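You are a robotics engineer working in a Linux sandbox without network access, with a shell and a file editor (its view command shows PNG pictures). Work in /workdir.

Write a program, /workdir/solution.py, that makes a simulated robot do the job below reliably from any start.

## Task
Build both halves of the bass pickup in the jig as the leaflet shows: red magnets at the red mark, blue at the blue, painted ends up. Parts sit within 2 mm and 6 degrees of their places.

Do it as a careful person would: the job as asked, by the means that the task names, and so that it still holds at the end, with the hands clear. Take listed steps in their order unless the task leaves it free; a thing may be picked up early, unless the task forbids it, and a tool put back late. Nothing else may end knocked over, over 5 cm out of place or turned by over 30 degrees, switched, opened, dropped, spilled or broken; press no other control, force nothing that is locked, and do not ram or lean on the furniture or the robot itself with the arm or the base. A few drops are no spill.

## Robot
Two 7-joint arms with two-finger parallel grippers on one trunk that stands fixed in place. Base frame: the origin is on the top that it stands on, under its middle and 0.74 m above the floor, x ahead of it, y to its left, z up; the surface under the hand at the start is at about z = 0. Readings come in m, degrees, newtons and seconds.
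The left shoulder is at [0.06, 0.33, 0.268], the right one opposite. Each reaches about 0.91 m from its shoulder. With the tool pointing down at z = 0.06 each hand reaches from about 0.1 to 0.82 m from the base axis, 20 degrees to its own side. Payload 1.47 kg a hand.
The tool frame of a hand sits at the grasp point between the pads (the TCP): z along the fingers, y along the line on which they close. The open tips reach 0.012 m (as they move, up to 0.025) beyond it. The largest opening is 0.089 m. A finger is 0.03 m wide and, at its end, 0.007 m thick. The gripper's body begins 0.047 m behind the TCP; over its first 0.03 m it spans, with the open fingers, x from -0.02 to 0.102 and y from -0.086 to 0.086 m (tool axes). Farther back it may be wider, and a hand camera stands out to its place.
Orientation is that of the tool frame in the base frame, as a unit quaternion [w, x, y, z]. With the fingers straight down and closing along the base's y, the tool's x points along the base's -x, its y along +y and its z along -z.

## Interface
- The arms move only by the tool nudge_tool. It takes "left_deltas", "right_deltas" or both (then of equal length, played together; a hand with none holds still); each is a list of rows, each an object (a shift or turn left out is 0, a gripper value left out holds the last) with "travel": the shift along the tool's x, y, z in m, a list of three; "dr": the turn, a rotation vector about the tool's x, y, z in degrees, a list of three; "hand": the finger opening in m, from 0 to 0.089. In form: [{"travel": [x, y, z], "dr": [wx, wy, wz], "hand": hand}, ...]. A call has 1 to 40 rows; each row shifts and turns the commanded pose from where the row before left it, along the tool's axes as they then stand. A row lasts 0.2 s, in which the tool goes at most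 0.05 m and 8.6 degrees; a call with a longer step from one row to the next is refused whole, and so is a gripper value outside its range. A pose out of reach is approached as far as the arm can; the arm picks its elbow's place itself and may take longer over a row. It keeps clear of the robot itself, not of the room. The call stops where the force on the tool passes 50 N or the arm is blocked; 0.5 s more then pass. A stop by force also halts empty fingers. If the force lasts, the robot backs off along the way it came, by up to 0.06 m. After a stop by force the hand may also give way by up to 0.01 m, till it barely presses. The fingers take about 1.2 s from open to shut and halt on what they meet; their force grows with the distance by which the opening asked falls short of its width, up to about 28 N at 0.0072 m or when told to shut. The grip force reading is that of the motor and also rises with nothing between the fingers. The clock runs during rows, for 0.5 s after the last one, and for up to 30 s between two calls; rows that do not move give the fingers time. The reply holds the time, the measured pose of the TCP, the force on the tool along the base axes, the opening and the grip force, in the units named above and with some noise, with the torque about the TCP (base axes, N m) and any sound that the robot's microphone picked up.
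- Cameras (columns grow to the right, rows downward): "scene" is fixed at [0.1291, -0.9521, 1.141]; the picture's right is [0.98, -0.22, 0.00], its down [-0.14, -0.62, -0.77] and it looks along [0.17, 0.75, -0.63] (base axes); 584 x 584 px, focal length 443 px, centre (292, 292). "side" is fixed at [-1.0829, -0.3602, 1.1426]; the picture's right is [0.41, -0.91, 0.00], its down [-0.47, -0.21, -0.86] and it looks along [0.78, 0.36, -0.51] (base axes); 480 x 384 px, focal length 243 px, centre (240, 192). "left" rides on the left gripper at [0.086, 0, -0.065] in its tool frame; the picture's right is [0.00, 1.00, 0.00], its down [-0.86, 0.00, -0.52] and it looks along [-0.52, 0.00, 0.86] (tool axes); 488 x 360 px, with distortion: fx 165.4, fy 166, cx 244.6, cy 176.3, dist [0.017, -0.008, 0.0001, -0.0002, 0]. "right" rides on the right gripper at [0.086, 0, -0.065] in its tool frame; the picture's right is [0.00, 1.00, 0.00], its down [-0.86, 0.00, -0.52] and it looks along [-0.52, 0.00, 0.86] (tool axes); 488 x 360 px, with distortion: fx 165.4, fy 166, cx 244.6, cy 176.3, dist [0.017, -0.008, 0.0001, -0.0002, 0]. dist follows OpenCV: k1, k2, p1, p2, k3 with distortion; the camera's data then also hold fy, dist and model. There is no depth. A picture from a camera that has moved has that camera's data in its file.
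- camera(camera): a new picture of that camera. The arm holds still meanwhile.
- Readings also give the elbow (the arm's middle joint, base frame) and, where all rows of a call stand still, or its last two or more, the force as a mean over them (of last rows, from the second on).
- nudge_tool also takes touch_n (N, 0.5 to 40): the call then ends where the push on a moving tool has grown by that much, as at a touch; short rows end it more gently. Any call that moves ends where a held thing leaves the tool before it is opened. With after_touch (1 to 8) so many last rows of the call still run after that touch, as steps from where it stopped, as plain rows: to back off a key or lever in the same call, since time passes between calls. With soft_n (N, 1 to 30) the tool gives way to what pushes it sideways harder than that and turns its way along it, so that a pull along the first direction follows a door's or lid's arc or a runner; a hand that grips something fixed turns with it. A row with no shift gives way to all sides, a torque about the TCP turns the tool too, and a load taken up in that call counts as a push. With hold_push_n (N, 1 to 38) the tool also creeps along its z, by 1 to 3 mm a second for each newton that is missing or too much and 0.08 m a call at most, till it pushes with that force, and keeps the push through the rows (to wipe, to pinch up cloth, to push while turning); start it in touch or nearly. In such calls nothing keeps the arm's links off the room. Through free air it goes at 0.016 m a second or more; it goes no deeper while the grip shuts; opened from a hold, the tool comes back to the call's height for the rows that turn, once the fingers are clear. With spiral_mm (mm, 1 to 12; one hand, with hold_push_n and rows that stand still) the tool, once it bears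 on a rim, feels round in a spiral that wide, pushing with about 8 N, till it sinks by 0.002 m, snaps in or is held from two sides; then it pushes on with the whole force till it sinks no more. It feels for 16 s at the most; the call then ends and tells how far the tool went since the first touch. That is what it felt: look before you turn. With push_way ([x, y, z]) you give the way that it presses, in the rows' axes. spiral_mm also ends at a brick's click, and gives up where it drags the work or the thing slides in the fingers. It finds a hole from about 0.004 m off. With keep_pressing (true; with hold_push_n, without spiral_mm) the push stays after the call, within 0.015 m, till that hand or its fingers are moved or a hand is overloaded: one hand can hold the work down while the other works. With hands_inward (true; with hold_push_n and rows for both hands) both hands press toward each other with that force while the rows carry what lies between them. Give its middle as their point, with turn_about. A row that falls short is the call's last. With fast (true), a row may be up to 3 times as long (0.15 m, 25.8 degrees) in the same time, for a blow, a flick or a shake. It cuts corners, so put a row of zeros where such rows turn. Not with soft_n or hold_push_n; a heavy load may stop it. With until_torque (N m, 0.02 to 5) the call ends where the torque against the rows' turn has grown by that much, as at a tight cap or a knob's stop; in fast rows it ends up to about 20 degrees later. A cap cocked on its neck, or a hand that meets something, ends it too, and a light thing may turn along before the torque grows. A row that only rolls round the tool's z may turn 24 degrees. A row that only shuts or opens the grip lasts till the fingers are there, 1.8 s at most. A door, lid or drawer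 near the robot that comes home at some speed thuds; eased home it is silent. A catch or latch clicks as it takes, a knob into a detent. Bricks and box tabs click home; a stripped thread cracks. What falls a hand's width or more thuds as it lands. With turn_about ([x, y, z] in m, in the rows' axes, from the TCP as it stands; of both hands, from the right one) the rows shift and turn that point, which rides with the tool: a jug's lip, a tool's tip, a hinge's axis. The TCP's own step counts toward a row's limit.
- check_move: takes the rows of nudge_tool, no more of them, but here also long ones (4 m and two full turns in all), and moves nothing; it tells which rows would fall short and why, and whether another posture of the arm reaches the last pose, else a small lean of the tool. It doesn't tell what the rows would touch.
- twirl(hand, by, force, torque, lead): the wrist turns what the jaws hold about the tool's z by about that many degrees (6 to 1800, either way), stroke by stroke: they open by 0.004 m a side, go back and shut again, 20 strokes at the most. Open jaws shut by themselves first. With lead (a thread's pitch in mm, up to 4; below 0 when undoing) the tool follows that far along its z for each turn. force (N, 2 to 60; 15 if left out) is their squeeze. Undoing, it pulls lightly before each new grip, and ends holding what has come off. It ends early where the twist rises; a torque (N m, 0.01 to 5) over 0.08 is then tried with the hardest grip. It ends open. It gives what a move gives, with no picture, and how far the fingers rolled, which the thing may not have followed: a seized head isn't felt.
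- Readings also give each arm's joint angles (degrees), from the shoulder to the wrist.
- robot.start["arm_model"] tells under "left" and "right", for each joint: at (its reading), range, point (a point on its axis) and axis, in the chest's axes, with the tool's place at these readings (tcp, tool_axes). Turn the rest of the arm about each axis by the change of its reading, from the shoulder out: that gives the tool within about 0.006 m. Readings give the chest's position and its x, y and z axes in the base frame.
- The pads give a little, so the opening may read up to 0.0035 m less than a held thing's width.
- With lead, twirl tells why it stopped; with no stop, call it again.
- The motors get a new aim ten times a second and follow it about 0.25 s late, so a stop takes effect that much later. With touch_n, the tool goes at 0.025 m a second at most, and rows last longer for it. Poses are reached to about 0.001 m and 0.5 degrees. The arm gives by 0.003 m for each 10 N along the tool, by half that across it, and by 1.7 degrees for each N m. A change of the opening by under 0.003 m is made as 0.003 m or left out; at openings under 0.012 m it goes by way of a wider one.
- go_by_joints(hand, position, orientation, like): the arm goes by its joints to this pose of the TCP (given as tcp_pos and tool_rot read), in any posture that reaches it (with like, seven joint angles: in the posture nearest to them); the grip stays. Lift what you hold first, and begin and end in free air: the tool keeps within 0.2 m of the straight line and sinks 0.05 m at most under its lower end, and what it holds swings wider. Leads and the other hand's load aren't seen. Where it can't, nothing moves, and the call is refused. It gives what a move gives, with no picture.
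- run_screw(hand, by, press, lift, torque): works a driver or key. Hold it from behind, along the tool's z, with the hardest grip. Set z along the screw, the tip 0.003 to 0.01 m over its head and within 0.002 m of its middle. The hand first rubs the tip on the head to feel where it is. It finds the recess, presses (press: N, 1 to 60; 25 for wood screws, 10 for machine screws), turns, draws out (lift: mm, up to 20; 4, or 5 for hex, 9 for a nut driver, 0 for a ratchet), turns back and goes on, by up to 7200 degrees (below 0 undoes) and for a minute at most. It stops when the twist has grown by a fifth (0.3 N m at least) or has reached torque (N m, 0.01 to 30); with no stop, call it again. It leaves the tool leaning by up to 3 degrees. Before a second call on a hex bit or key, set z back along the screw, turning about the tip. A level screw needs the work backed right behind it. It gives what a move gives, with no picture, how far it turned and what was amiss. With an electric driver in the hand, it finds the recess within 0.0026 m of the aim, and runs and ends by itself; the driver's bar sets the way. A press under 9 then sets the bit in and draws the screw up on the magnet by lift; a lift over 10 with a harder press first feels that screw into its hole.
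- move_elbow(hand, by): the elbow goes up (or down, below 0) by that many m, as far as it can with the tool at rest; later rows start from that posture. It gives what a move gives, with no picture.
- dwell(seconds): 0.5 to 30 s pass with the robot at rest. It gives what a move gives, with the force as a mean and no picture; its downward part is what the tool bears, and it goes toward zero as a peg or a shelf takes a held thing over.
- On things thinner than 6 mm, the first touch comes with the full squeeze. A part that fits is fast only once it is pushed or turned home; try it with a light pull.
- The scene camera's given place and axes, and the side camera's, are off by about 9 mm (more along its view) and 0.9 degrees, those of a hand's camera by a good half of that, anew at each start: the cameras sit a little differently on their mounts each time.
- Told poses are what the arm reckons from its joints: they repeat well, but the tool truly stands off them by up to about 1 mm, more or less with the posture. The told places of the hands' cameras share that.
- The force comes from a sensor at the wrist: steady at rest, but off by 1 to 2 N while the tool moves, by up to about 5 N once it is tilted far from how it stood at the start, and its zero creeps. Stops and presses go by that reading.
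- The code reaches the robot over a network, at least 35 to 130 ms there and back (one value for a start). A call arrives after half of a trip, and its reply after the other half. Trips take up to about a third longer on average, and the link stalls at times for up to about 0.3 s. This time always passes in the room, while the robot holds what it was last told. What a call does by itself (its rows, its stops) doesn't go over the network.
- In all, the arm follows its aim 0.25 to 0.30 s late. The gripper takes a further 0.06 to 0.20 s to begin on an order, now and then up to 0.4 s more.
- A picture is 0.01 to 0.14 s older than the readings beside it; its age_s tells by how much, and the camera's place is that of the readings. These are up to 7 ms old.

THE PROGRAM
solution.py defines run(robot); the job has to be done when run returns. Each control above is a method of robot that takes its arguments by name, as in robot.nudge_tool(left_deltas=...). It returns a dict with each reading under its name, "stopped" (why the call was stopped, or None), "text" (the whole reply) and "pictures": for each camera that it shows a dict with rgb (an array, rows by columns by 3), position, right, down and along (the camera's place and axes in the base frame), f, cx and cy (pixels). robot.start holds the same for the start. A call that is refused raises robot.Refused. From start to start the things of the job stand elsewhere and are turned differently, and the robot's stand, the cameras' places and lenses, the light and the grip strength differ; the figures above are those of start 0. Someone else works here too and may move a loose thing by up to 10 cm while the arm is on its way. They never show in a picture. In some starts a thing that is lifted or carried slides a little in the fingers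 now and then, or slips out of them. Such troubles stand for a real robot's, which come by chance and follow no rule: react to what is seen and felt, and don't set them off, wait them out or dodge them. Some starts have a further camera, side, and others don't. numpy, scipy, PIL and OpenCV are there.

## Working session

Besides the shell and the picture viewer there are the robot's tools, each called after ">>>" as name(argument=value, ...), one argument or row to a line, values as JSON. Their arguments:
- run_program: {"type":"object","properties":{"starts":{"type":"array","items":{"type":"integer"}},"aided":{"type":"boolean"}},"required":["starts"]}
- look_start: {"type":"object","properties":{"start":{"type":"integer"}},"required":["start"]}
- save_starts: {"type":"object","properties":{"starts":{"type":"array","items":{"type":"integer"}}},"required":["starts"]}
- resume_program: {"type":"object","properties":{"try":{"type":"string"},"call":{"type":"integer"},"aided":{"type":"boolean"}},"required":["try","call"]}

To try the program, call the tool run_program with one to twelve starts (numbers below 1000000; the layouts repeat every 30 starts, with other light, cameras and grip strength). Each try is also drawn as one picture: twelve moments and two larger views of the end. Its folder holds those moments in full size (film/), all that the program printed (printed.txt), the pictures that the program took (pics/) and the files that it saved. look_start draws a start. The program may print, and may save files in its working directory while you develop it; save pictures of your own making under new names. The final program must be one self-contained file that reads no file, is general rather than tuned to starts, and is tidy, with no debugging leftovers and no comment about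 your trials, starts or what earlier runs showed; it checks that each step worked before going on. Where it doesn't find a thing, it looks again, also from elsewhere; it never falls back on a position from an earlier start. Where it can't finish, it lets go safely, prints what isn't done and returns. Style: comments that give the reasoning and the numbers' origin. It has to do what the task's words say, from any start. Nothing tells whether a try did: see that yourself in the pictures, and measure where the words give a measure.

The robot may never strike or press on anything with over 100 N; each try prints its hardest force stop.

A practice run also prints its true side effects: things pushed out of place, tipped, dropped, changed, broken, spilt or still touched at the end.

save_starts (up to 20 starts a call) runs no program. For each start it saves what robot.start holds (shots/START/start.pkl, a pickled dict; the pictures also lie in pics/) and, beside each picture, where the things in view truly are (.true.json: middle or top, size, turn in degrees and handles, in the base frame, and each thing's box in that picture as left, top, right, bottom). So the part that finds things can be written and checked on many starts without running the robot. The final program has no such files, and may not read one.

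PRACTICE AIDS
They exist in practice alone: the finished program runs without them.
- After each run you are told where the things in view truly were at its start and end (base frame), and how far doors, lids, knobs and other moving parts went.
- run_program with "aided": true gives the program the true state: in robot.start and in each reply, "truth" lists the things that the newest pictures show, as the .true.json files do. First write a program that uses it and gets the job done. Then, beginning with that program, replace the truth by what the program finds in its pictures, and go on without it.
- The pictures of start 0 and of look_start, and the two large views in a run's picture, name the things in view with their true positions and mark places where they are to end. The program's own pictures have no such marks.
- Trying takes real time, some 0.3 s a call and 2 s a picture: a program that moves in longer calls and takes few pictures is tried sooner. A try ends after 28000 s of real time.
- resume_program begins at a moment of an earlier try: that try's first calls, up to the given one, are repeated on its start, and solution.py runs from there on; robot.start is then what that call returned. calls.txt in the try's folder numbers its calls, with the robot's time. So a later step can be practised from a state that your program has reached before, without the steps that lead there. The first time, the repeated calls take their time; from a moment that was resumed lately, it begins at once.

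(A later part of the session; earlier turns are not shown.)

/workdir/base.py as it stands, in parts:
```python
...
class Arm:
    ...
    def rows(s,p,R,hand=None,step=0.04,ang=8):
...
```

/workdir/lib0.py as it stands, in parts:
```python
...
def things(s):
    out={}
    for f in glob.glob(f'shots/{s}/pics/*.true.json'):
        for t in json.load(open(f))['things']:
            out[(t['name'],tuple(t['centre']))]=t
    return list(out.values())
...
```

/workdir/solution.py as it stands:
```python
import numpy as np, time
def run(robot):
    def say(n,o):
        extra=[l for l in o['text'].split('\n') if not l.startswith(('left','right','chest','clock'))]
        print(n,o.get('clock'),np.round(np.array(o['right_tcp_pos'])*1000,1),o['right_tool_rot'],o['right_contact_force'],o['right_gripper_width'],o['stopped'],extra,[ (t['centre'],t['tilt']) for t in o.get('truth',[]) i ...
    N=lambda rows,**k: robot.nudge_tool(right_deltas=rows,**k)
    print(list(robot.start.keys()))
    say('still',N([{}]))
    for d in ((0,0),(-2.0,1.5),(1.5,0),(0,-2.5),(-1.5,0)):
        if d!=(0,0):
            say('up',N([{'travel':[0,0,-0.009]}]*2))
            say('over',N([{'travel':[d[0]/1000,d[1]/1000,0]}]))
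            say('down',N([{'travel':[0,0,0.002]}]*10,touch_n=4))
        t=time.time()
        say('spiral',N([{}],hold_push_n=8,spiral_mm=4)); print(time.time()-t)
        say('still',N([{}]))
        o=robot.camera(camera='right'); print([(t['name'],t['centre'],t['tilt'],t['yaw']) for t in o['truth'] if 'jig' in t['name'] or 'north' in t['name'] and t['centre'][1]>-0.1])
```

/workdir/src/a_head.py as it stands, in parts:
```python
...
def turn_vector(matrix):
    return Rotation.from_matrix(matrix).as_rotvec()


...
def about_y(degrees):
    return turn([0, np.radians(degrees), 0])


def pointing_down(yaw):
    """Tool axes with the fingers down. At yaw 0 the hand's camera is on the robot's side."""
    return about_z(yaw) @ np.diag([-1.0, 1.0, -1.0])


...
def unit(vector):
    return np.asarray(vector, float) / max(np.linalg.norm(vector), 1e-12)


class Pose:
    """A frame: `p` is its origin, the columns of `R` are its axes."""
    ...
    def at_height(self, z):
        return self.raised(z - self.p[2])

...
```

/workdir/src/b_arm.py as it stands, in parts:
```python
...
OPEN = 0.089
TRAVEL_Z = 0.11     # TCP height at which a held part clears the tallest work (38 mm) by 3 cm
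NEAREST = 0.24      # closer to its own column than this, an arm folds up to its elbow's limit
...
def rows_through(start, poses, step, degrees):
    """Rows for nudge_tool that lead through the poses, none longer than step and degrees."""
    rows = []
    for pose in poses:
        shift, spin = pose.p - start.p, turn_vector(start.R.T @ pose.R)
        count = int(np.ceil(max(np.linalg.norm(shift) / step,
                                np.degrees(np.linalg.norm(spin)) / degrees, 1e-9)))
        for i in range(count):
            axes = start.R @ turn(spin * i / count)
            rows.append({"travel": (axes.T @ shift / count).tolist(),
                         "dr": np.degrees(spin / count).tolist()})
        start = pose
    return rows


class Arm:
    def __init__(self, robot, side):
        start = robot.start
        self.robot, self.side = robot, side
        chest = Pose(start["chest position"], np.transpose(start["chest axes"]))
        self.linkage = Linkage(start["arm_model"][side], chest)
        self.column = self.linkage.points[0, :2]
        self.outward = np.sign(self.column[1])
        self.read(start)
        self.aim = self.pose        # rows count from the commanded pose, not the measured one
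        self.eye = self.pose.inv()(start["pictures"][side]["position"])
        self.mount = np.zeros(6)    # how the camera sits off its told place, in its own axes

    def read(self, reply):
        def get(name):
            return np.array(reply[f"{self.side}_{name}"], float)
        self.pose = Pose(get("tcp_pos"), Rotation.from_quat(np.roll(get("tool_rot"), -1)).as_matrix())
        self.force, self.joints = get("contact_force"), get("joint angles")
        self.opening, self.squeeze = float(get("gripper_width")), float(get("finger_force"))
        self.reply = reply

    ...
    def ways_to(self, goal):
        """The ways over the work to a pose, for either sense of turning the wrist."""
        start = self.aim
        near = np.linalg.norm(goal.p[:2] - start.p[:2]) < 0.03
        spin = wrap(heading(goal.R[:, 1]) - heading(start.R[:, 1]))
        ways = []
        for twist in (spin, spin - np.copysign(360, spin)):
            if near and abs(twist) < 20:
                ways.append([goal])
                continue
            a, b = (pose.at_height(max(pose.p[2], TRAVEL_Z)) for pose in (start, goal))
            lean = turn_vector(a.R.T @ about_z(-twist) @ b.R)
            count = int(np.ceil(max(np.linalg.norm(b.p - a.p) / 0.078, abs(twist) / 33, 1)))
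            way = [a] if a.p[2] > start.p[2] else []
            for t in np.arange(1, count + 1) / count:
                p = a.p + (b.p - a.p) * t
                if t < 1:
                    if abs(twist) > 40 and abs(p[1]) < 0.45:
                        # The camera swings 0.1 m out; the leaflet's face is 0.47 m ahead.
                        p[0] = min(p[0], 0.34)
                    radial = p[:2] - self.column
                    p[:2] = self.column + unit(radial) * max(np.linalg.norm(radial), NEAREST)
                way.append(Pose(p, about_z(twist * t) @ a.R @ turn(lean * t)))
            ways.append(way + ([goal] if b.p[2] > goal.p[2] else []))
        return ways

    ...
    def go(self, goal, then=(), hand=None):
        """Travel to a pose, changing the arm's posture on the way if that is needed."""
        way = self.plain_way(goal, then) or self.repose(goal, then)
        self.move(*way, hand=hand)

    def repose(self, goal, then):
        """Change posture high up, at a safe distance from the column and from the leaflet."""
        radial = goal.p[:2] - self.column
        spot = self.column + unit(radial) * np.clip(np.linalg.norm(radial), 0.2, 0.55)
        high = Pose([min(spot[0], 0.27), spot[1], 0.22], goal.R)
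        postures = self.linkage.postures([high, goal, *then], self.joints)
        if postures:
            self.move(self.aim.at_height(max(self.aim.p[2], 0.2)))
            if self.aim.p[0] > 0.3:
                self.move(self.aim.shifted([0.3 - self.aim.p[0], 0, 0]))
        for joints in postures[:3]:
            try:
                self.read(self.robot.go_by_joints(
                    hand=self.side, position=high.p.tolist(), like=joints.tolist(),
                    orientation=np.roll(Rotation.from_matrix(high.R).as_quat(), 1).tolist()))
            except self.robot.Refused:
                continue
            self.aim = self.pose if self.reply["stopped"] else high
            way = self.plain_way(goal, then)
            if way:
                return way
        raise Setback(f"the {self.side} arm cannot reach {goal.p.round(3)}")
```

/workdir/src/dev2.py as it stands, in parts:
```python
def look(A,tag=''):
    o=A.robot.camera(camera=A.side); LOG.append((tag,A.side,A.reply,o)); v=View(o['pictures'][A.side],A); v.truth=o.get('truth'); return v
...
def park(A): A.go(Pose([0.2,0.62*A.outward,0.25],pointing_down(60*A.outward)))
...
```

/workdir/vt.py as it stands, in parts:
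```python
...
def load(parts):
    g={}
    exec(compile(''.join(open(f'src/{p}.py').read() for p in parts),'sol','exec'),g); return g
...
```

```bash
cd /workdir; cat src/dev.py src/dev2.py; cat vt.py t2.py t3.py lib0.py
```

```text
import pickle, time
LOG=[]
def dbg(*a): print(*a, flush=True)
def mm(v): return np.round(np.asarray(v)*1000,1)
_read=Arm.read
def read(s,o):
    _read(s,o)
    extra=[l for l in o['text'].split('\n') if not l.startswith(('left_','right_','chest','clock','left joints','right joints'))]
    if VERBOSE: dbg('   ',s.side,'t',o['clock'],'p',mm(s.pose.p),'yaw %.1f'%wrap(s.pose.yaw-180),'f',s.force,'w',s.opening,'gf',s.squeeze,'q',s.joints.round().astype(int).tolist(),(o['stopped'] or '')[:70],extra)
VERBOSE=True
Arm.read=read
def shot(A,tag):
    o=A.robot.camera(camera=A.side); LOG.append((tag,A.side,A.reply,o)); return o.get('truth')

def look(A,tag=''):
    o=A.robot.camera(camera=A.side); LOG.append((tag,A.side,A.reply,o)); v=View(o['pictures'][A.side],A); v.truth=o.get('truth'); return v
def tpose(t):
    c=np.array(t['centre']); return Pose([c[0],c[1],t['foot_top_z'][1]],about_z(t['yaw']))
def show(n,P): dbg(n,mm(P.p),'yaw %.2f tilt %.2f'%(P.yaw,P.tilt),'match %.2f seen %.2f'%(getattr(P,'match',-1),getattr(P,'seen',-1)))
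def calibrate(A,jig,yaws):
    vs=[]
    for y,z in zip(yaws,(0.10,0.06,0.08)):
        Rt=pointing_down(y); A.go(Pose(np.r_[jig.p[:2],z]-Rt[:,0]*0.03,Rt),hand=OPEN); vs.append(look(A,'cal'))
    J=fit(vs,flat_shape('jig'),jig,leeway(10,10,0,0,0,3),(10,8,5,3,2,1.5,1.5),True); show('jig',J); dbg('mount',mm(A.mount[:3]),np.degrees(A.mount[3:]).round(2))
    return J
def gripping(thing,depth,width,flip,along=0):
    R=thing.R@pointing_down(180*flip)
    return Pose(thing.p+thing.R[:,2]*(tip_reach(width)-depth)-R[:,0]*along,R)
def level(P): return Pose(P.p,about_z(P.yaw))
def settle(A,goal,n=3,up=0.005,tol=0.15*MM):
    """come down onto goal; repeat with corrected aim"""
    aim=goal
    for i in range(n):
        A.move(aim.raised(up),aim,step=0.004)
        e=goal.p-A.pose.p; r=turn_vector(goal.R@A.pose.R.T)
        dbg('   settle err',mm(e),np.degrees(r).round(2))
        if np.linalg.norm(e[:2])<tol and abs(r[2])<np.radians(.2): break
        aim=Pose(aim.p+e,turn(r)@aim.R)
    return aim
def truth_of(v,name):
    for t in v.truth or []:
        if name in t['name']: dbg('     T',t['name'],t['centre'],t['yaw'],t['tilt'],t['foot_top_z'])
def park(A): A.go(Pose([0.2,0.62*A.outward,0.25],pointing_down(60*A.outward)))
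def upright(goal,held,want):
    goal=Pose(goal.p,pointing_down(goal.yaw-180)); return goal.shifted(want-goal(held.p))
def flat_job(L,jig,P,kind,depth,col,rest,rim):
    w=SIZE[kind][1]
    flip=0 if -100<wrap(P.yaw)<130 and P.yaw>-60 else 1
    g=gripping(P,depth,w,flip)
    L.go(g.raised(0.025),then=[g],hand=w+0.014)
    v=look(L,kind+'_hover'); P=fit([v],flat_shape(kind),P,leeway(3,3,0.5,0.5,0.5,3)); show('seen',P)
    g=gripping(level(P),depth,w,flip)
    L.move(g.raised(0.010)); L.feel(g,3); L.grip(0); dbg('w',L.opening)
    held=L.pose.inv()@P; show('held0',held)
    def target(jig): return jig@Pose(NEST[col]+UP*rest,about_z(0 if flip==0 else 180))
    goal=target(jig)@held.inv()
    L.go(goal.raised(rim+0.006),then=[goal])
    v=look(L,kind+'_over'); J=fit([v],flat_shape('jig'),jig,leeway(2,2,0,0,0,1)); show('jig',J)
    H=fit([v],flat_shape(kind),L.pose@held,leeway(1,1,0.3,.3,.3,1)); held=L.pose.inv()@H; show('held2',held)
    goal=upright(target(J)@held.inv(),held,target(J).p)
    return goal,J,target
from lib0 import *
import types
import numpy as np
np.set_printoptions(suppress=True,linewidth=200,precision=3)
def load(parts):
    g={}
    exec(compile(''.join(open(f'src/{p}.py').read() for p in parts),'sol','exec'),g); return g
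class FA:
    def __init__(s,side): s.side=side; s.mount=np.zeros(6); s.eye=np.array([.086,0,-.065])
def views(path,g,arms=None):
    arms=arms or {a:FA(a) for a in('left','right')}; out=[]
    for tag,side,rep,o in pickle.load(open(path,'rb')):
        g['Arm'].read(arms[side],rep); v=g['View'](o['pictures'][side],arms[side]); v.tag=tag; v.truth=o.get('truth'); out.append(v)
    return out,arms
def ortho(v,pose,w,h,res=0.00025):
    x=np.arange(-w/2,w/2,res); y=np.arange(h/2,-h/2,-res); X,Y=np.meshgrid(x,y)
    P=pose(np.stack([X,Y,0*X],-1)); return np.clip(v.sample(v.project(P)),0,255).astype(np.uint8)[...,::-1].copy()
def draw(v,items,k=4,box=None,gain=1):
    im=up(np.clip(v.rgb*gain,0,255).astype(np.uint8)[...,::-1],k)
    for pose,shape in items:
        o=shape(pose.inv()(v.camera().p)); P=pose(o[:,:3]); vis=v.sees(P)
        for u,s in zip(v.project(P),vis):
            cv2.circle(im,tuple(np.round(((u+.5)*k-.5)*8).astype(int)),8,(0,255,0) if s else (255,0,255),-1,cv2.LINE_AA,3)
    if box is not None: im=im[box[1]*k:box[3]*k,box[0]*k:box[2]*k]
    return im
from vt import *
import time,sys
G=load(['a_head','b_arm','c_view','d_find']); globals().update(G)
def show(n,P): print(n,(P.p*1000).round(1),'yaw %.2f tilt %.2f'%(P.yaw,P.tilt),'match %.2f seen %.2f'%(getattr(P,'match',-1),getattr(P,'seen',-1)))
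def truth(V):
    T={}
    for v in V:
        for t in v.truth: T[(t['name'],tuple(np.round(t['centre'],2)))]=t
    return list(T.values())
def prep(s,verbose=False):
    V,arms=views(f'runs/011_start{s}/log.pkl',G)
    js=[jig_in(v) for v in V]
    if verbose: print(s,''.join('-' if j is None else 'J' for j in js))
    j=[j for j in js if j][0]
    for a in arms:
        J=calibrate_on([v for v in V if v.tag=='cal' and v.arm.side==a],j)
        if verbose: show(a,J); print('    ',arms[a].mount[:3]*1000,np.degrees(arms[a].mount[3:]))
    return V,J,truth(V)
if __name__=='__main__':
  for s in (2,12,16,19,20,21):
    V,J,T=prep(s,True)
    S=[v for v in V if v.tag=='s0']
    t0=time.time()
    for z in (0.016,0.023):
        E=EdgeMap(S,z); t1=time.time()
        o=[]
        for P in E.oblongs(.058,.028,14):
            t=min(T,key=lambda t:np.linalg.norm(t['centre'][:2]-P.p[:2])); d=np.linalg.norm(t['centre'][:2]-P.p[:2])
            o.append('%.2f %s'%(P.score,t['name'].split()[-1]+'%.0f'%(d*1000) if d<.012 else '-'))
        print('  z',z,o)
    print('  t',t1-t0,time.time()-t1)
    for k in('stand','board'):
        for P in EdgeMap(S,SIZE[k][2]).oblongs(*SIZE[k][:2],2): print('  ',k,P.score,P.p,P.yaw,[(t['centre'],t['yaw']) for t in T if k in t['name']])
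from t2 import *
NAMES={'plate':'plate','coil':'wound','cover':'cover','red':'north','blue':'south'}
def report(things,T):
    used=set()
    for th in things:
        c=th.pose([0,0,-SIZE[th.kind][2]/2]); C=[t for t in T if NAMES[th.kind] in t['name']]
        t=min(C,key=lambda t:np.linalg.norm(t['centre']-c)); d=(c-t['centre'])*1000
        ok=np.linalg.norm(d)<8
        if ok: used.add(id(t))
        print('  ',th.kind,'m %.2f'%th.pose.match,('d %s tilt %.0f/%d'%(d.round(1),th.pose.tilt,t['tilt']) if ok else 'FALSE %s'%c.round(3)),np.round(th.face).tolist() if th.kind not in COLOURS else np.round(th.face,1))
    for t in T:
        if any(n in t['name'] for n in NAMES.values()) and id(t) not in used: print('   MISSED',t['name'],t['centre'],t['tilt'])
if __name__=='__main__':
  for s in (2,12,16,19,20,21):
    V,J,T=prep(s); print('==',s)
    S=[v for v in V if v.tag==sys.argv[1]]
    t0=time.time()
    th=find_holed(S); t1=time.time(); th+=find_plates(S); t2=time.time(); th+=find_magnets(S,'red')+find_magnets(S,'blue'); t3=time.time()
    report(th,T); st=find_stand(S); print('   stand',st and (st.p,st.match),'t',t1-t0,t2-t1,t3-t2)
import pickle, json, glob, numpy as np, cv2
def things(s):
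    out={}
    for f in glob.glob(f'shots/{s}/pics/*.true.json'):
        for t in json.load(open(f))['things']:
            out[(t['name'],tuple(t['centre']))]=t
    return list(out.values())
def sheet(ims,n):
    ims=list(ims)
    while len(ims)%n: ims.append(np.zeros_like(ims[0]))
    return np.vstack([np.hstack(ims[i:i+n]) for i in range(0,len(ims),n)])
def up(a,k): return cv2.resize(a,None,fx=k,fy=k,interpolation=cv2.INTER_CUBIC)
```

View /workdir/start0/pics/000_left.png

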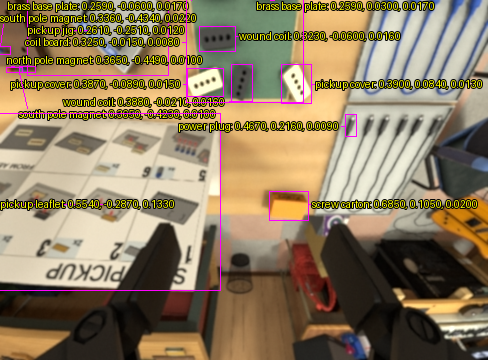

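View /workdir/start0/pics/000_scene.png

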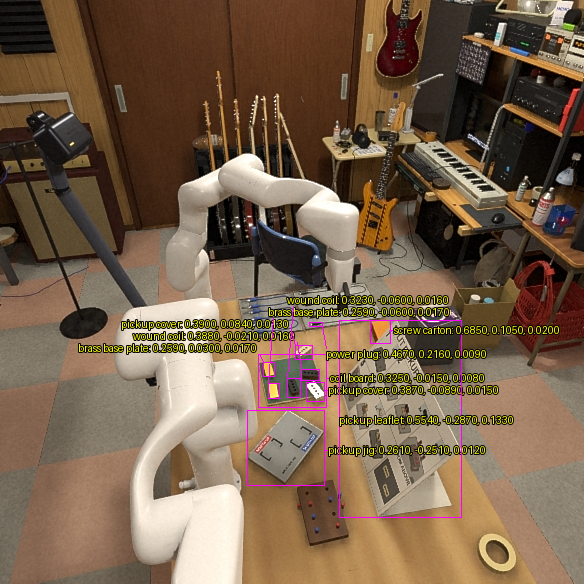

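```bash
cd /workdir; cat > t4.py <<'E'
from lib0 import *
import collections
R=collections.defaultdict(list)
for s in range(30):
    for t in things(s):
        R[t['name']].append(t['centre']+[t['yaw'],t['tilt']])
for k,v in R.items():
    v=np.array(v); print(k,len(v),v.min(0).round(3),v.max(0).round(3))
print(things(0)[0])
for s in range(30):
    T=things(s); d=pickle.load(open(f'shots/{s}/start.pkl','rb'))
    f=lambda n:[(np.round(t['centre'][:2],2).tolist(),round(t['yaw'])) for t in T if n in t['name']][:1]
    print(s,'jig',f('jig'),'stand',f('stand'),'board',f('board'),'leaf',f('leaflet'),'L',np.round(d['left_tcp_pos'],2),'R',np.round(d['right_tcp_pos'],2))
E
python3 t4.py; cat ex4.py | head -40
```

```text
def run(robot):
    global VERBOSE
    t0=time.time()
    VERBOSE=False
    L=Arm(robot,'left'); R=Arm(robot,'right')
    T=robot.start['truth']
    def get(n): return [t for t in T if t['name']==n]
    try:
        R.go(Pose([0.2,-0.62,0.25],pointing_down(-60)))
        jig=tpose(get('pickup jig')[0]).at_height(JIG_TOP)
        jig=calibrate(L,jig,(0,100,200))
        for kind,name,depth,col,idx in (('plate','brass base plate',0.0055,'red',0),('plate','brass base plate',0.0055,'blue',1),('coil','wound coil',0.012,'red',0),('coil','wound coil',0.012,'blue',1)):
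            P=tpose(get(name)[idx]); w=SIZE[kind][1]
            flip=0 if -100<wrap(P.yaw)<130 and P.yaw>-60 else 1
            g=gripping(P,depth,w,flip)
            L.go(g.raised(0.025),then=[g],hand=w+0.014)
            v=look(L,kind+'_hover'); P=fit([v],flat_shape(kind),P,leeway(3,3,0.5,0.5,0.5,3)); show('seen',P); truth_of(v,name)
            g=gripping(level(P),depth,w,flip)
            VERBOSE=True
            L.move(g.raised(0.015)); L.feel(g,3); L.grip(0)
            held=L.pose.inv()@P; show('held0',held)
            L.move(g.raised(0.03))
            VERBOSE=False
            v=look(L,kind+'_held'); H=fit([v],flat_shape(kind),L.pose@held,leeway(2,2,1,2,2,3)); held=L.pose.inv()@H; show('held1',held); truth_of(v,name)
            h=SIZE[kind][2]; rest=h+(0.002 if kind=='coil' else 0)
            def target(jig): return jig@Pose(NEST[col]+UP*rest,about_z(0 if flip==0 else 180))
            rim=(NEST_WALL+h-rest)
            goal=target(jig)@held.inv()
            L.go(goal.raised(rim+0.006),then=[goal])
            v=look(L,kind+'_over'); J=fit([v],flat_shape('jig'),jig,leeway(2,2,0,0,0,1)); show('jig',J)
            H=fit([v],flat_shape(kind),L.pose@held,leeway(1,1,0.5,1,1,1)); held=L.pose.inv()@H; show('held2',held)
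            goal=target(J)@held.inv(); show('goal',goal)
            goal=Pose(goal.p,pointing_down(goal.yaw-180)); goal=goal.shifted(target(J).p-goal(held.p))
            offs=[(0,0)] if idx else [(0,0),(.5,0),(1,0),(1.5,0),(-.5,0),(-1,0),(-1.5,0),(0,.5),(0,1),(0,1.5),(0,-.5),(0,-1),(0,-1.5),(0,0)]
            for o in offs:
                gg=goal.shifted(goal.R@np.r_[o,0]*MM)
                aim=settle(L,gg.raised(rim+0.0015))
                hit=L.feel(L.aim.raised(-rim-0.003),3,step=1*MM)
                dbg('OFF',o,'hit',hit,'rel',mm(goal.R.T@(L.pose.p-goal.p)),'f',(goal.R.T@L.force).round(1),'w',L.opening)
            v=look(L,kind+'_in'); truth_of(v,name); truth_of(v,'jig')Traceback (most recent call last):
  File "/workdir/t4.py", line 6, in <module>
    R[t['name']].append(t['centre']+[t['yaw'],t['tilt']])
                                     ~^^^^^^^
KeyError: 'yaw'
```

```bash
cd /workdir; cat > t4.py <<'E'
from lib0 import *
import collections
R=collections.defaultdict(list)
for s in range(30):
    for t in things(s):
        R[t['name']].append(t['centre']+[t.get('yaw',0),t.get('tilt',0),t['foot_top_z'][1]])
for k,v in R.items():
    v=np.array(v); print(k,len(v),v.min(0).round(3).tolist(),v.max(0).round(3).tolist())
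print(things(0)[0])
for s in range(30):
    T=things(s); d=pickle.load(open(f'shots/{s}/start.pkl','rb'))
    f=lambda n:' '.join('(%.2f %.2f %d)'%(*t['centre'][:2],t.get('yaw',0)) for t in T if n in t['name'])
    print(s,'jig',f('jig'),'stand',f('stand'),'board',f('board'),'leaf',f('leaflet'),'L',np.round(d['left_tcp_pos'],2).tolist(),'R',np.round(d['right_tcp_pos'],2).tolist())
E
python3 t4.py
```

```text
Traceback (most recent call last):
  File "/workdir/t4.py", line 6, in <module>
    R[t['name']].append(t['centre']+[t.get('yaw',0),t.get('tilt',0),t['foot_top_z'][1]])
                                                                    ~^^^^^^^^^^^^^^
KeyError: 'foot_top_z'
```

```bash
cd /workdir; sed -i "s/t\['foot_top_z'\]\[1\]/t.get('foot_top_z',[0,0])[1]/" t4.py; python3 t4.py
```

```text
pickup jig 30 [0.205, -0.26, 0.012, -176.0, 0.0, 0.023] [0.337, 0.01, 0.012, 179.0, 0.0, 0.023]
brass base plate 60 [0.209, -0.06, 0.017, -92.0, 0.0, 0.018] [0.259, 0.28, 0.017, -85.0, 0.0, 0.018]
wound coil 60 [0.21, -0.06, 0.008, -152.0, 0.0, 0.016] [0.417, 0.392, 0.016, 175.0, 25.0, 0.028]
pickup cover 60 [0.199, -0.089, 0.007, -177.0, 0.0, 0.014] [0.417, 0.342, 0.015, 180.0, 20.0, 0.028]
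north pole magnet 110 [0.19, -0.525, 0.004, -178.0, 0.0, 0.009] [0.385, -0.127, 0.022, 174.0, 90.0, 0.032]
south pole magnet 109 [0.186, -0.527, 0.004, -178.0, 0.0, 0.009] [0.384, -0.152, 0.022, 179.0, 90.0, 0.032]
coil board 11 [0.275, -0.015, 0.008, -90.0, 0.0, 0.016] [0.325, 0.185, 0.008, -90.0, 0.0, 0.016]
blue tour t-shirt 3 [0.291, -0.787, 0.046, 0.0, 0.0, 0.0] [0.341, -0.737, 0.046, 0.0, 0.0, 0.0]
pickup leaflet 25 [0.484, -0.287, 0.133, -95.0, 0.0, 0.265] [0.559, 0.011, 0.133, -85.0, 0.0, 0.265]
power plug 3 [0.467, 0.216, 0.009, -90.0, 91.0, 0.015] [0.467, 0.256, 0.009, -90.0, 91.0, 0.015]
screw carton 4 [0.635, 0.105, 0.02, -96.0, 0.0, 0.04] [0.685, 0.255, 0.02, -96.0, 0.0, 0.04]
magnet stand 2 [0.26, -0.3, 0.009, -94.0, 0.0, 0.018] [0.311, -0.252, 0.009, -90.0, 0.0, 0.018]
patch lead 1 [0.347, 0.236, 0.007, 0.0, 0.0, 0.0] [0.347, 0.236, 0.007, 0.0, 0.0, 0.0]
power lead 1 [0.608, 0.236, 0.006, 0.0, 0.0, 0.0] [0.608, 0.236, 0.006, 0.0, 0.0, 0.0]
masking tape roll 1 [0.63, -0.48, 0.01, -90.0, 0.0, 0.019] [0.63, -0.48, 0.01, -90.0, 0.0, 0.019]
{'name': 'pickup jig', 'centre': [0.261, -0.251, 0.012], 'size': [0.19, 0.13, 0.023], 'yaw': 42.0, 'tilt': 0, 'foot_top_z': [0.0, 0.023], 'box': [27, -19, 168, 75]}
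0 jig (0.26 -0.25 42) stand  board (0.33 -0.01 -90) leaf (0.55 -0.29 -94) L [0.46, -0.01, 0.32] R [0.07, -0.73, 0.28]
1 jig (0.22 -0.09 -36) stand  board  leaf (0.50 -0.09 -89) L [0.38, 0.08, 0.34] R [0.4, -0.23, 0.3]
2 jig (0.26 -0.21 21) stand  board  leaf (0.53 -0.19 -90) L [0.46, -0.01, 0.28] R [0.2, -0.71, 0.3]
3 jig (0.31 -0.19 -90) stand  board  leaf (0.55 -0.18 -94) L [0.46, 0.01, 0.29] R [0.39, -0.5, 0.32]
4 jig (0.26 -0.04 -58) stand (0.31 -0.25 -94) board  leaf  L [0.43, 0.17, 0.3] R [0.4, -0.23, 0.3]
5 jig (0.24 -0.23 -138) stand  board (0.33 -0.01 -90) leaf  L [0.39, -0.07, 0.31] R [0.37, -0.43, 0.33]
6 jig (0.24 -0.11 -109) stand  board  leaf (0.48 -0.13 -91) L [0.39, 0.06, 0.33] R [0.45, -0.41, 0.32]
7 jig (0.24 -0.05 79) stand  board (0.33 0.18 -90) leaf (0.56 -0.12 -85) L [0.44, 0.15, 0.25] R [0.43, -0.26, 0.3]
8 jig (0.26 -0.10 13) stand (0.26 -0.30 -90) board (0.28 0.14 -90) leaf (0.49 -0.04 -90) L [0.46, 0.03, 0.28] R [0.34, -0.31, 0.35]
9 jig (0.29 -0.26 -172) stand  board (0.33 -0.01 -90) leaf (0.56 -0.17 -89) L [0.46, -0.06, 0.25] R [0.07, -0.73, 0.31]
10 jig (0.32 -0.03 118) stand  board  leaf (0.55 -0.09 -92) L [0.44, 0.15, 0.27] R [0.41, -0.21, 0.29]
11 jig (0.24 -0.09 73) stand  board  leaf (0.50 -0.09 -91) L [0.39, 0.03, 0.3] R [0.33, -0.21, 0.35]
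12 jig (0.20 -0.09 145) stand  board (0.28 0.14 -90) leaf (0.50 -0.05 -85) L [0.46, 0.06, 0.22] R [0.33, -0.21, 0.35]
13 jig (0.32 -0.06 -91) stand  board  leaf (0.53 -0.08 -91) L [0.38, 0.09, 0.33] R [0.36, -0.16, 0.35]
14 jig (0.31 -0.04 -90) stand  board  leaf (0.55 -0.02 -86) L [0.37, 0.12, 0.35] R [0.35, -0.18, 0.35]
15 jig (0.31 -0.04 -90) stand  board (0.33 0.18 -90) leaf  L [0.36, 0.15, 0.33] R [0.36, -0.16, 0.34]
16 jig (0.26 0.01 -90) stand  board  leaf (0.51 -0.03 -90) L [0.35, 0.17, 0.35] R [0.41, -0.21, 0.29]
17 jig (0.21 -0.08 141) stand  board  leaf (0.49 -0.04 -93) L [0.39, 0.06, 0.32] R [0.48, -0.35, 0.26]
18 jig (0.27 -0.05 179) stand  board  leaf (0.49 -0.08 -90) L [0.45, 0.12, 0.27] R [0.4, -0.23, 0.31]
19 jig (0.27 -0.04 93) stand  board  leaf (0.54 0.01 -88) L [0.37, 0.14, 0.33] R [0.39, -0.24, 0.33]
20 jig (0.26 -0.19 -90) stand  board  leaf (0.49 -0.17 -90) L [0.46, -0.02, 0.34] R [0.07, -0.73, 0.26]
21 jig (0.26 -0.19 -6) stand  board  leaf (0.48 -0.19 -89) L [0.45, -0.08, 0.29] R [0.07, -0.73, 0.25]
22 jig (0.31 -0.19 -176) stand  board (0.33 -0.01 -90) leaf  L [0.39, -0.05, 0.33] R [0.07, -0.73, 0.28]
23 jig (0.21 -0.18 -26) stand  board (0.28 0.04 -90) leaf (0.51 -0.18 -88) L [0.46, -0.01, 0.27] R [0.07, -0.73, 0.35]
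24 jig (0.34 -0.06 101) stand  board  leaf (0.55 -0.07 -95) L [0.45, 0.11, 0.27] R [0.38, -0.26, 0.31]
25 jig (0.26 -0.09 -90) stand  board (0.28 0.14 -90) leaf (0.50 -0.07 -91) L [0.39, 0.07, 0.29] R [0.48, -0.44, 0.3]
26 jig (0.31 -0.04 -90) stand  board  leaf (0.56 -0.05 -86) L [0.44, 0.13, 0.26] R [0.47, -0.26, 0.24]
27 jig (0.30 -0.05 32) stand  board  leaf (0.54 -0.05 -93) L [0.36, 0.14, 0.33] R [0.46, -0.21, 0.24]
28 jig (0.28 -0.06 145) stand  board  leaf (0.56 0.01 -86) L [0.44, 0.15, 0.28] R [0.41, -0.21, 0.27]
29 jig (0.31 -0.19 -90) stand  board (0.33 0.04 -90) leaf  L [0.39, -0.03, 0.29] R [0.38, -0.39, 0.32]
```

```bash
cd /workdir; ls runs | tr '\n' ' '; ls runs/011_start2; cat ex5.py; grep -h -o "rows\? [0-9].*" -r runs/*/printed.txt | cut -c1-330 | awk '{k=$0; gsub(/[0-9.-]+/,"N",k); if(!(k in s)){s[k]=1; print}}' | head -20; python3 -c "
from lib0 import *
for n in ('leaflet','board','carton','shirt'):
  for s in range(30):
    t=[t for t in things(s) if n in t['name']]
    if t: print(t[0]); break"
```

```text
003_start1 004_start1 005_start1 006_start1 007_start1 008_start1 009_start1 010_start1 011_start12 011_start16 011_start19 011_start2 011_start20 011_start21 012_start1 013_start1 013_start13 013_start19 014_start13 calls.txt
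film
film.png
log.pkl
pics
printed.txt
solution.py
def run(robot):
    global VERBOSE
    t0=time.time()
    VERBOSE=False
    L=Arm(robot,'left'); R=Arm(robot,'right')
    T=robot.start['truth']
    def get(n): return [t for t in T if t['name']==n]
    def park(A): A.go(Pose([0.2,0.62*A.outward,0.25],pointing_down(60*A.outward)))
    try:
        jig=tpose(get('pickup jig')[0]).at_height(JIG_TOP)
        park(R)
        for A,ys in((L,(0.0,0.15,0.3)),(R,(-0.45,-0.3,-0.15))):
            for y in ys:
                A.go(Pose([0.306,y,0.14],pointing_down(0))); look(A,'s0')
            for y in ys[::-1]:
                A.go(Pose([0.28,y,0.14],pointing_down(180))); look(A,'s180')
            vs=[]
            for y,z in zip((180,90*A.outward,0),(0.10,0.06,0.08)):
                Rt=pointing_down(y)
                try: A.go(Pose(np.r_[jig.p[:2],z]-Rt[:,0]*0.03,Rt)); vs.append(look(A,'cal'))
                except Setback as e: dbg('SETBACK',e)
            if A is L: park(A)
    except Setback as e: dbg('SETBACK',e)
    pickle.dump(LOG,open('log.pkl','wb'))
    dbg('real',time.time()-t0)
row 16 (right hand): the force on the tool changed by as much as was asked; the commanded pose now lies on the row's line, as far along as the tool got 0.6
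row 2, 3 (row 2: joint 2, 7 at its end (1 is at the shoulder); short by 0.118 m and 0.0 degrees; another posture of the arm reaches the last pose)
row 3 (row 3: joint 2, 7 at its end (1 is at the shoulder); short by 0.02 m and 0.0 degrees; another posture of the arm reaches the last pose)
row 2, 3 (row 2: the arm would meet the robot's body; short by 0.033 m and 0.0 degrees; no clear posture reaches the last pose from here; it does with the tool turned by [0.0, 30.0, 0.0] degrees about the base axes)
row 3 (row 3: the arm would meet the robot's body; short by 0.09 m and 0.0 degrees; no clear posture reaches the last pose from here; it does with the tool turned by [-11.0, 11.0, 0.0] degrees about the base axes)
row 3 (row 3: joint 2, 7 at its end (1 is at the shoulder); short by 0.101 m and 0.0 degrees; no clear posture reaches the last pose from here; it does with the tool turned by [-11.0, 11.0, 0.0] degrees about the base axes)
row 8 (row 8: joint 7 at its end (1 is at the shoulder); short by 0.003 m and 3.0 degrees)']
row 1 (row 1: the arm would meet the robot's body; short by 0.023 m and 0.0 degrees)"]
row 20 (left hand): the held thing left the tool; the commanded pose is now the measured one
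row 6 (right hand)', 'truth', 'pictures', 'arm_model']
row 1 (right hand): it sank and bears again, or is held from two sides; the commanded pose is now the measured one ['the right tool went since the first touch: [-0.0018, -0.0029, -0.0108]', 'stopped in row 1 (right hand): it sank and bears again, or is held from two sides; the commanded pose is now the measured one'] [([0.338, -
row 6 (right hand): the force on the tool changed by as much as was asked; the commanded pose now lies on the row's line, as far along as the tool got ["stopped in row 6 (right hand): the force on the tool changed by as much as was asked; the commanded pose now lies on the row's line, as far along as the tool got"] [([0.339, -0.
{'name': 'pickup leaflet', 'centre': [0.554, -0.287, 0.133], 'size': [0.42, 0.193, 0.265], 'yaw': -94.0, 'tilt': 0, 'foot_top_z': [0.0, 0.265], 'box': [-15, 113, 220, 290]}
{'name': 'coil board', 'centre': [0.325, -0.015, 0.008], 'size': [0.18, 0.19, 0.016], 'yaw': -90.0, 'tilt': 0, 'foot_top_z': [0.0, 0.016], 'box': [186, -19, 303, 102]}
{'name': 'screw carton', 'centre': [0.685, 0.105, 0.02], 'size': [0.09, 0.06, 0.04], 'yaw': -96.0, 'tilt': 0, 'foot_top_z': [0.0, 0.04], 'box': [269, 191, 308, 220]}
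{'name': 'blue tour t-shirt', 'centre': [0.341, -0.787, 0.046], 'corners': [[0.443, -0.691, 0.015], [0.246, -0.706, 0.005], [0.224, -0.832, 0.01], [0.427, -0.874, 0.068]], 'top_z': 0.141, 'own_corners': [[0.383, -0.688, 0.002], [0.365, -0.72, 0.002], [0.301, -0.69, 0.031], [0.315, -0.691, 0.004]], 'lies_open': 0.12, 'neck': [0.32, -0.845, 0.079]}
```

```bash
cd /workdir; python3 - <<'E'
s=open('src/b_arm.py').read()
s=s.replace('''TRAVEL_Z = 0.11     # TCP height at which a held part clears the tallest work (38 mm) by 3 cm''','''TRAVEL_Z = 0.09     # a held magnet hangs 36 mm below the TCP and the work stands 40 mm high''')
s=s.replace('''    rows = []
    for pose in poses:
        shift, spin = pose.p - start.p, turn_vector(start.R.T @ pose.R)
''','''    rows, before = [], np.zeros(3)
    for pose in poses:
        shift, spin = pose.p - start.p, turn_vector(start.R.T @ pose.R)
        if before.any() and unit(shift) @ unit(before) < 0.5:
            rows.append({})     # the arm lags by a row and would cut the corner
        before = shift
''')
s=s.replace('''            a, b = (pose.at_height(max(pose.p[2], TRAVEL_Z)) for pose in (start, goal))
''','''            a, b = (pose.at_height(max(start.p[2], goal.p[2], TRAVEL_Z)) for pose in (start, goal))
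''')
s=s.replace('''                        # The camera swings 0.1 m out; the leaflet's face is 0.47 m ahead.
                        p[0] = min(p[0], 0.34)''','''                        # The camera swings 0.1 m out, and the leaflet stands behind the work.
                        p[0] = min(p[0], 0.34)''')
s=s.replace('''            self.aim = self.pose if self.reply["stopped"] else high
''','''            self.aim = self.pose
''')
open('src/b_arm.py','w').write(s)
E
cat > ex7.py <<'E'
def survey_pose(y, x=0.285):
    axes = pointing_down(0) @ about_y(15)
    eye = axes @ np.array([0.086, 0, -0.065])
    return Pose([x - eye[0], y, 0.16], axes)
def run(robot):
    global VERBOSE
    t0=time.time()
    VERBOSE=False
    L=Arm(robot,'left'); R=Arm(robot,'right')
    try:
        V=[]
        for A,B,ys in ((L,R,(0.02,0.155,0.29,0.425)),(R,L,(-0.52,-0.385,-0.25,-0.115))):
            park(B)
            for y in ys:
                A.go(survey_pose(y)); V.append(look(A,'s0'))
        jig=[j for j in map(jig_in,V) if j][0]
        for A,B in((R,L),(L,R)):
            park(B)
            vs=[]
            for y,z in zip((0,90*A.outward,180),(0.08,0.06,0.10)):
                Rt=pointing_down(y)
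                try: A.go(Pose(np.r_[jig.p[:2],z]-Rt[:,0]*0.03,Rt)); vs.append(look(A,'cal'))
                except Setback as e: dbg('SETBACK',e)
    except Setback as e: dbg('SETBACK',e)
    pickle.dump(LOG,open('log.pkl','wb'))
    dbg('real',time.time()-t0,A.reply['clock'])
E
cat src/{a_head,b_arm,c_view,d_find,dev,dev2}.py ex7.py > solution.py; python3 -c "
exec(open('solution.py').read())
P=survey_pose(0);print(P.p,P.R,P([.086,0,-.065]),P.R@[-.52,0,.86])"
```

```text
[0.35124638 0.         0.16      ] [[-0.96592583  0.         -0.25881905]
 [ 0.          1.          0.        ]
 [ 0.25881905  0.         -0.96592583]] [0.285      0.         0.24504362] [ 0.27969705  0.         -0.96528211]
```

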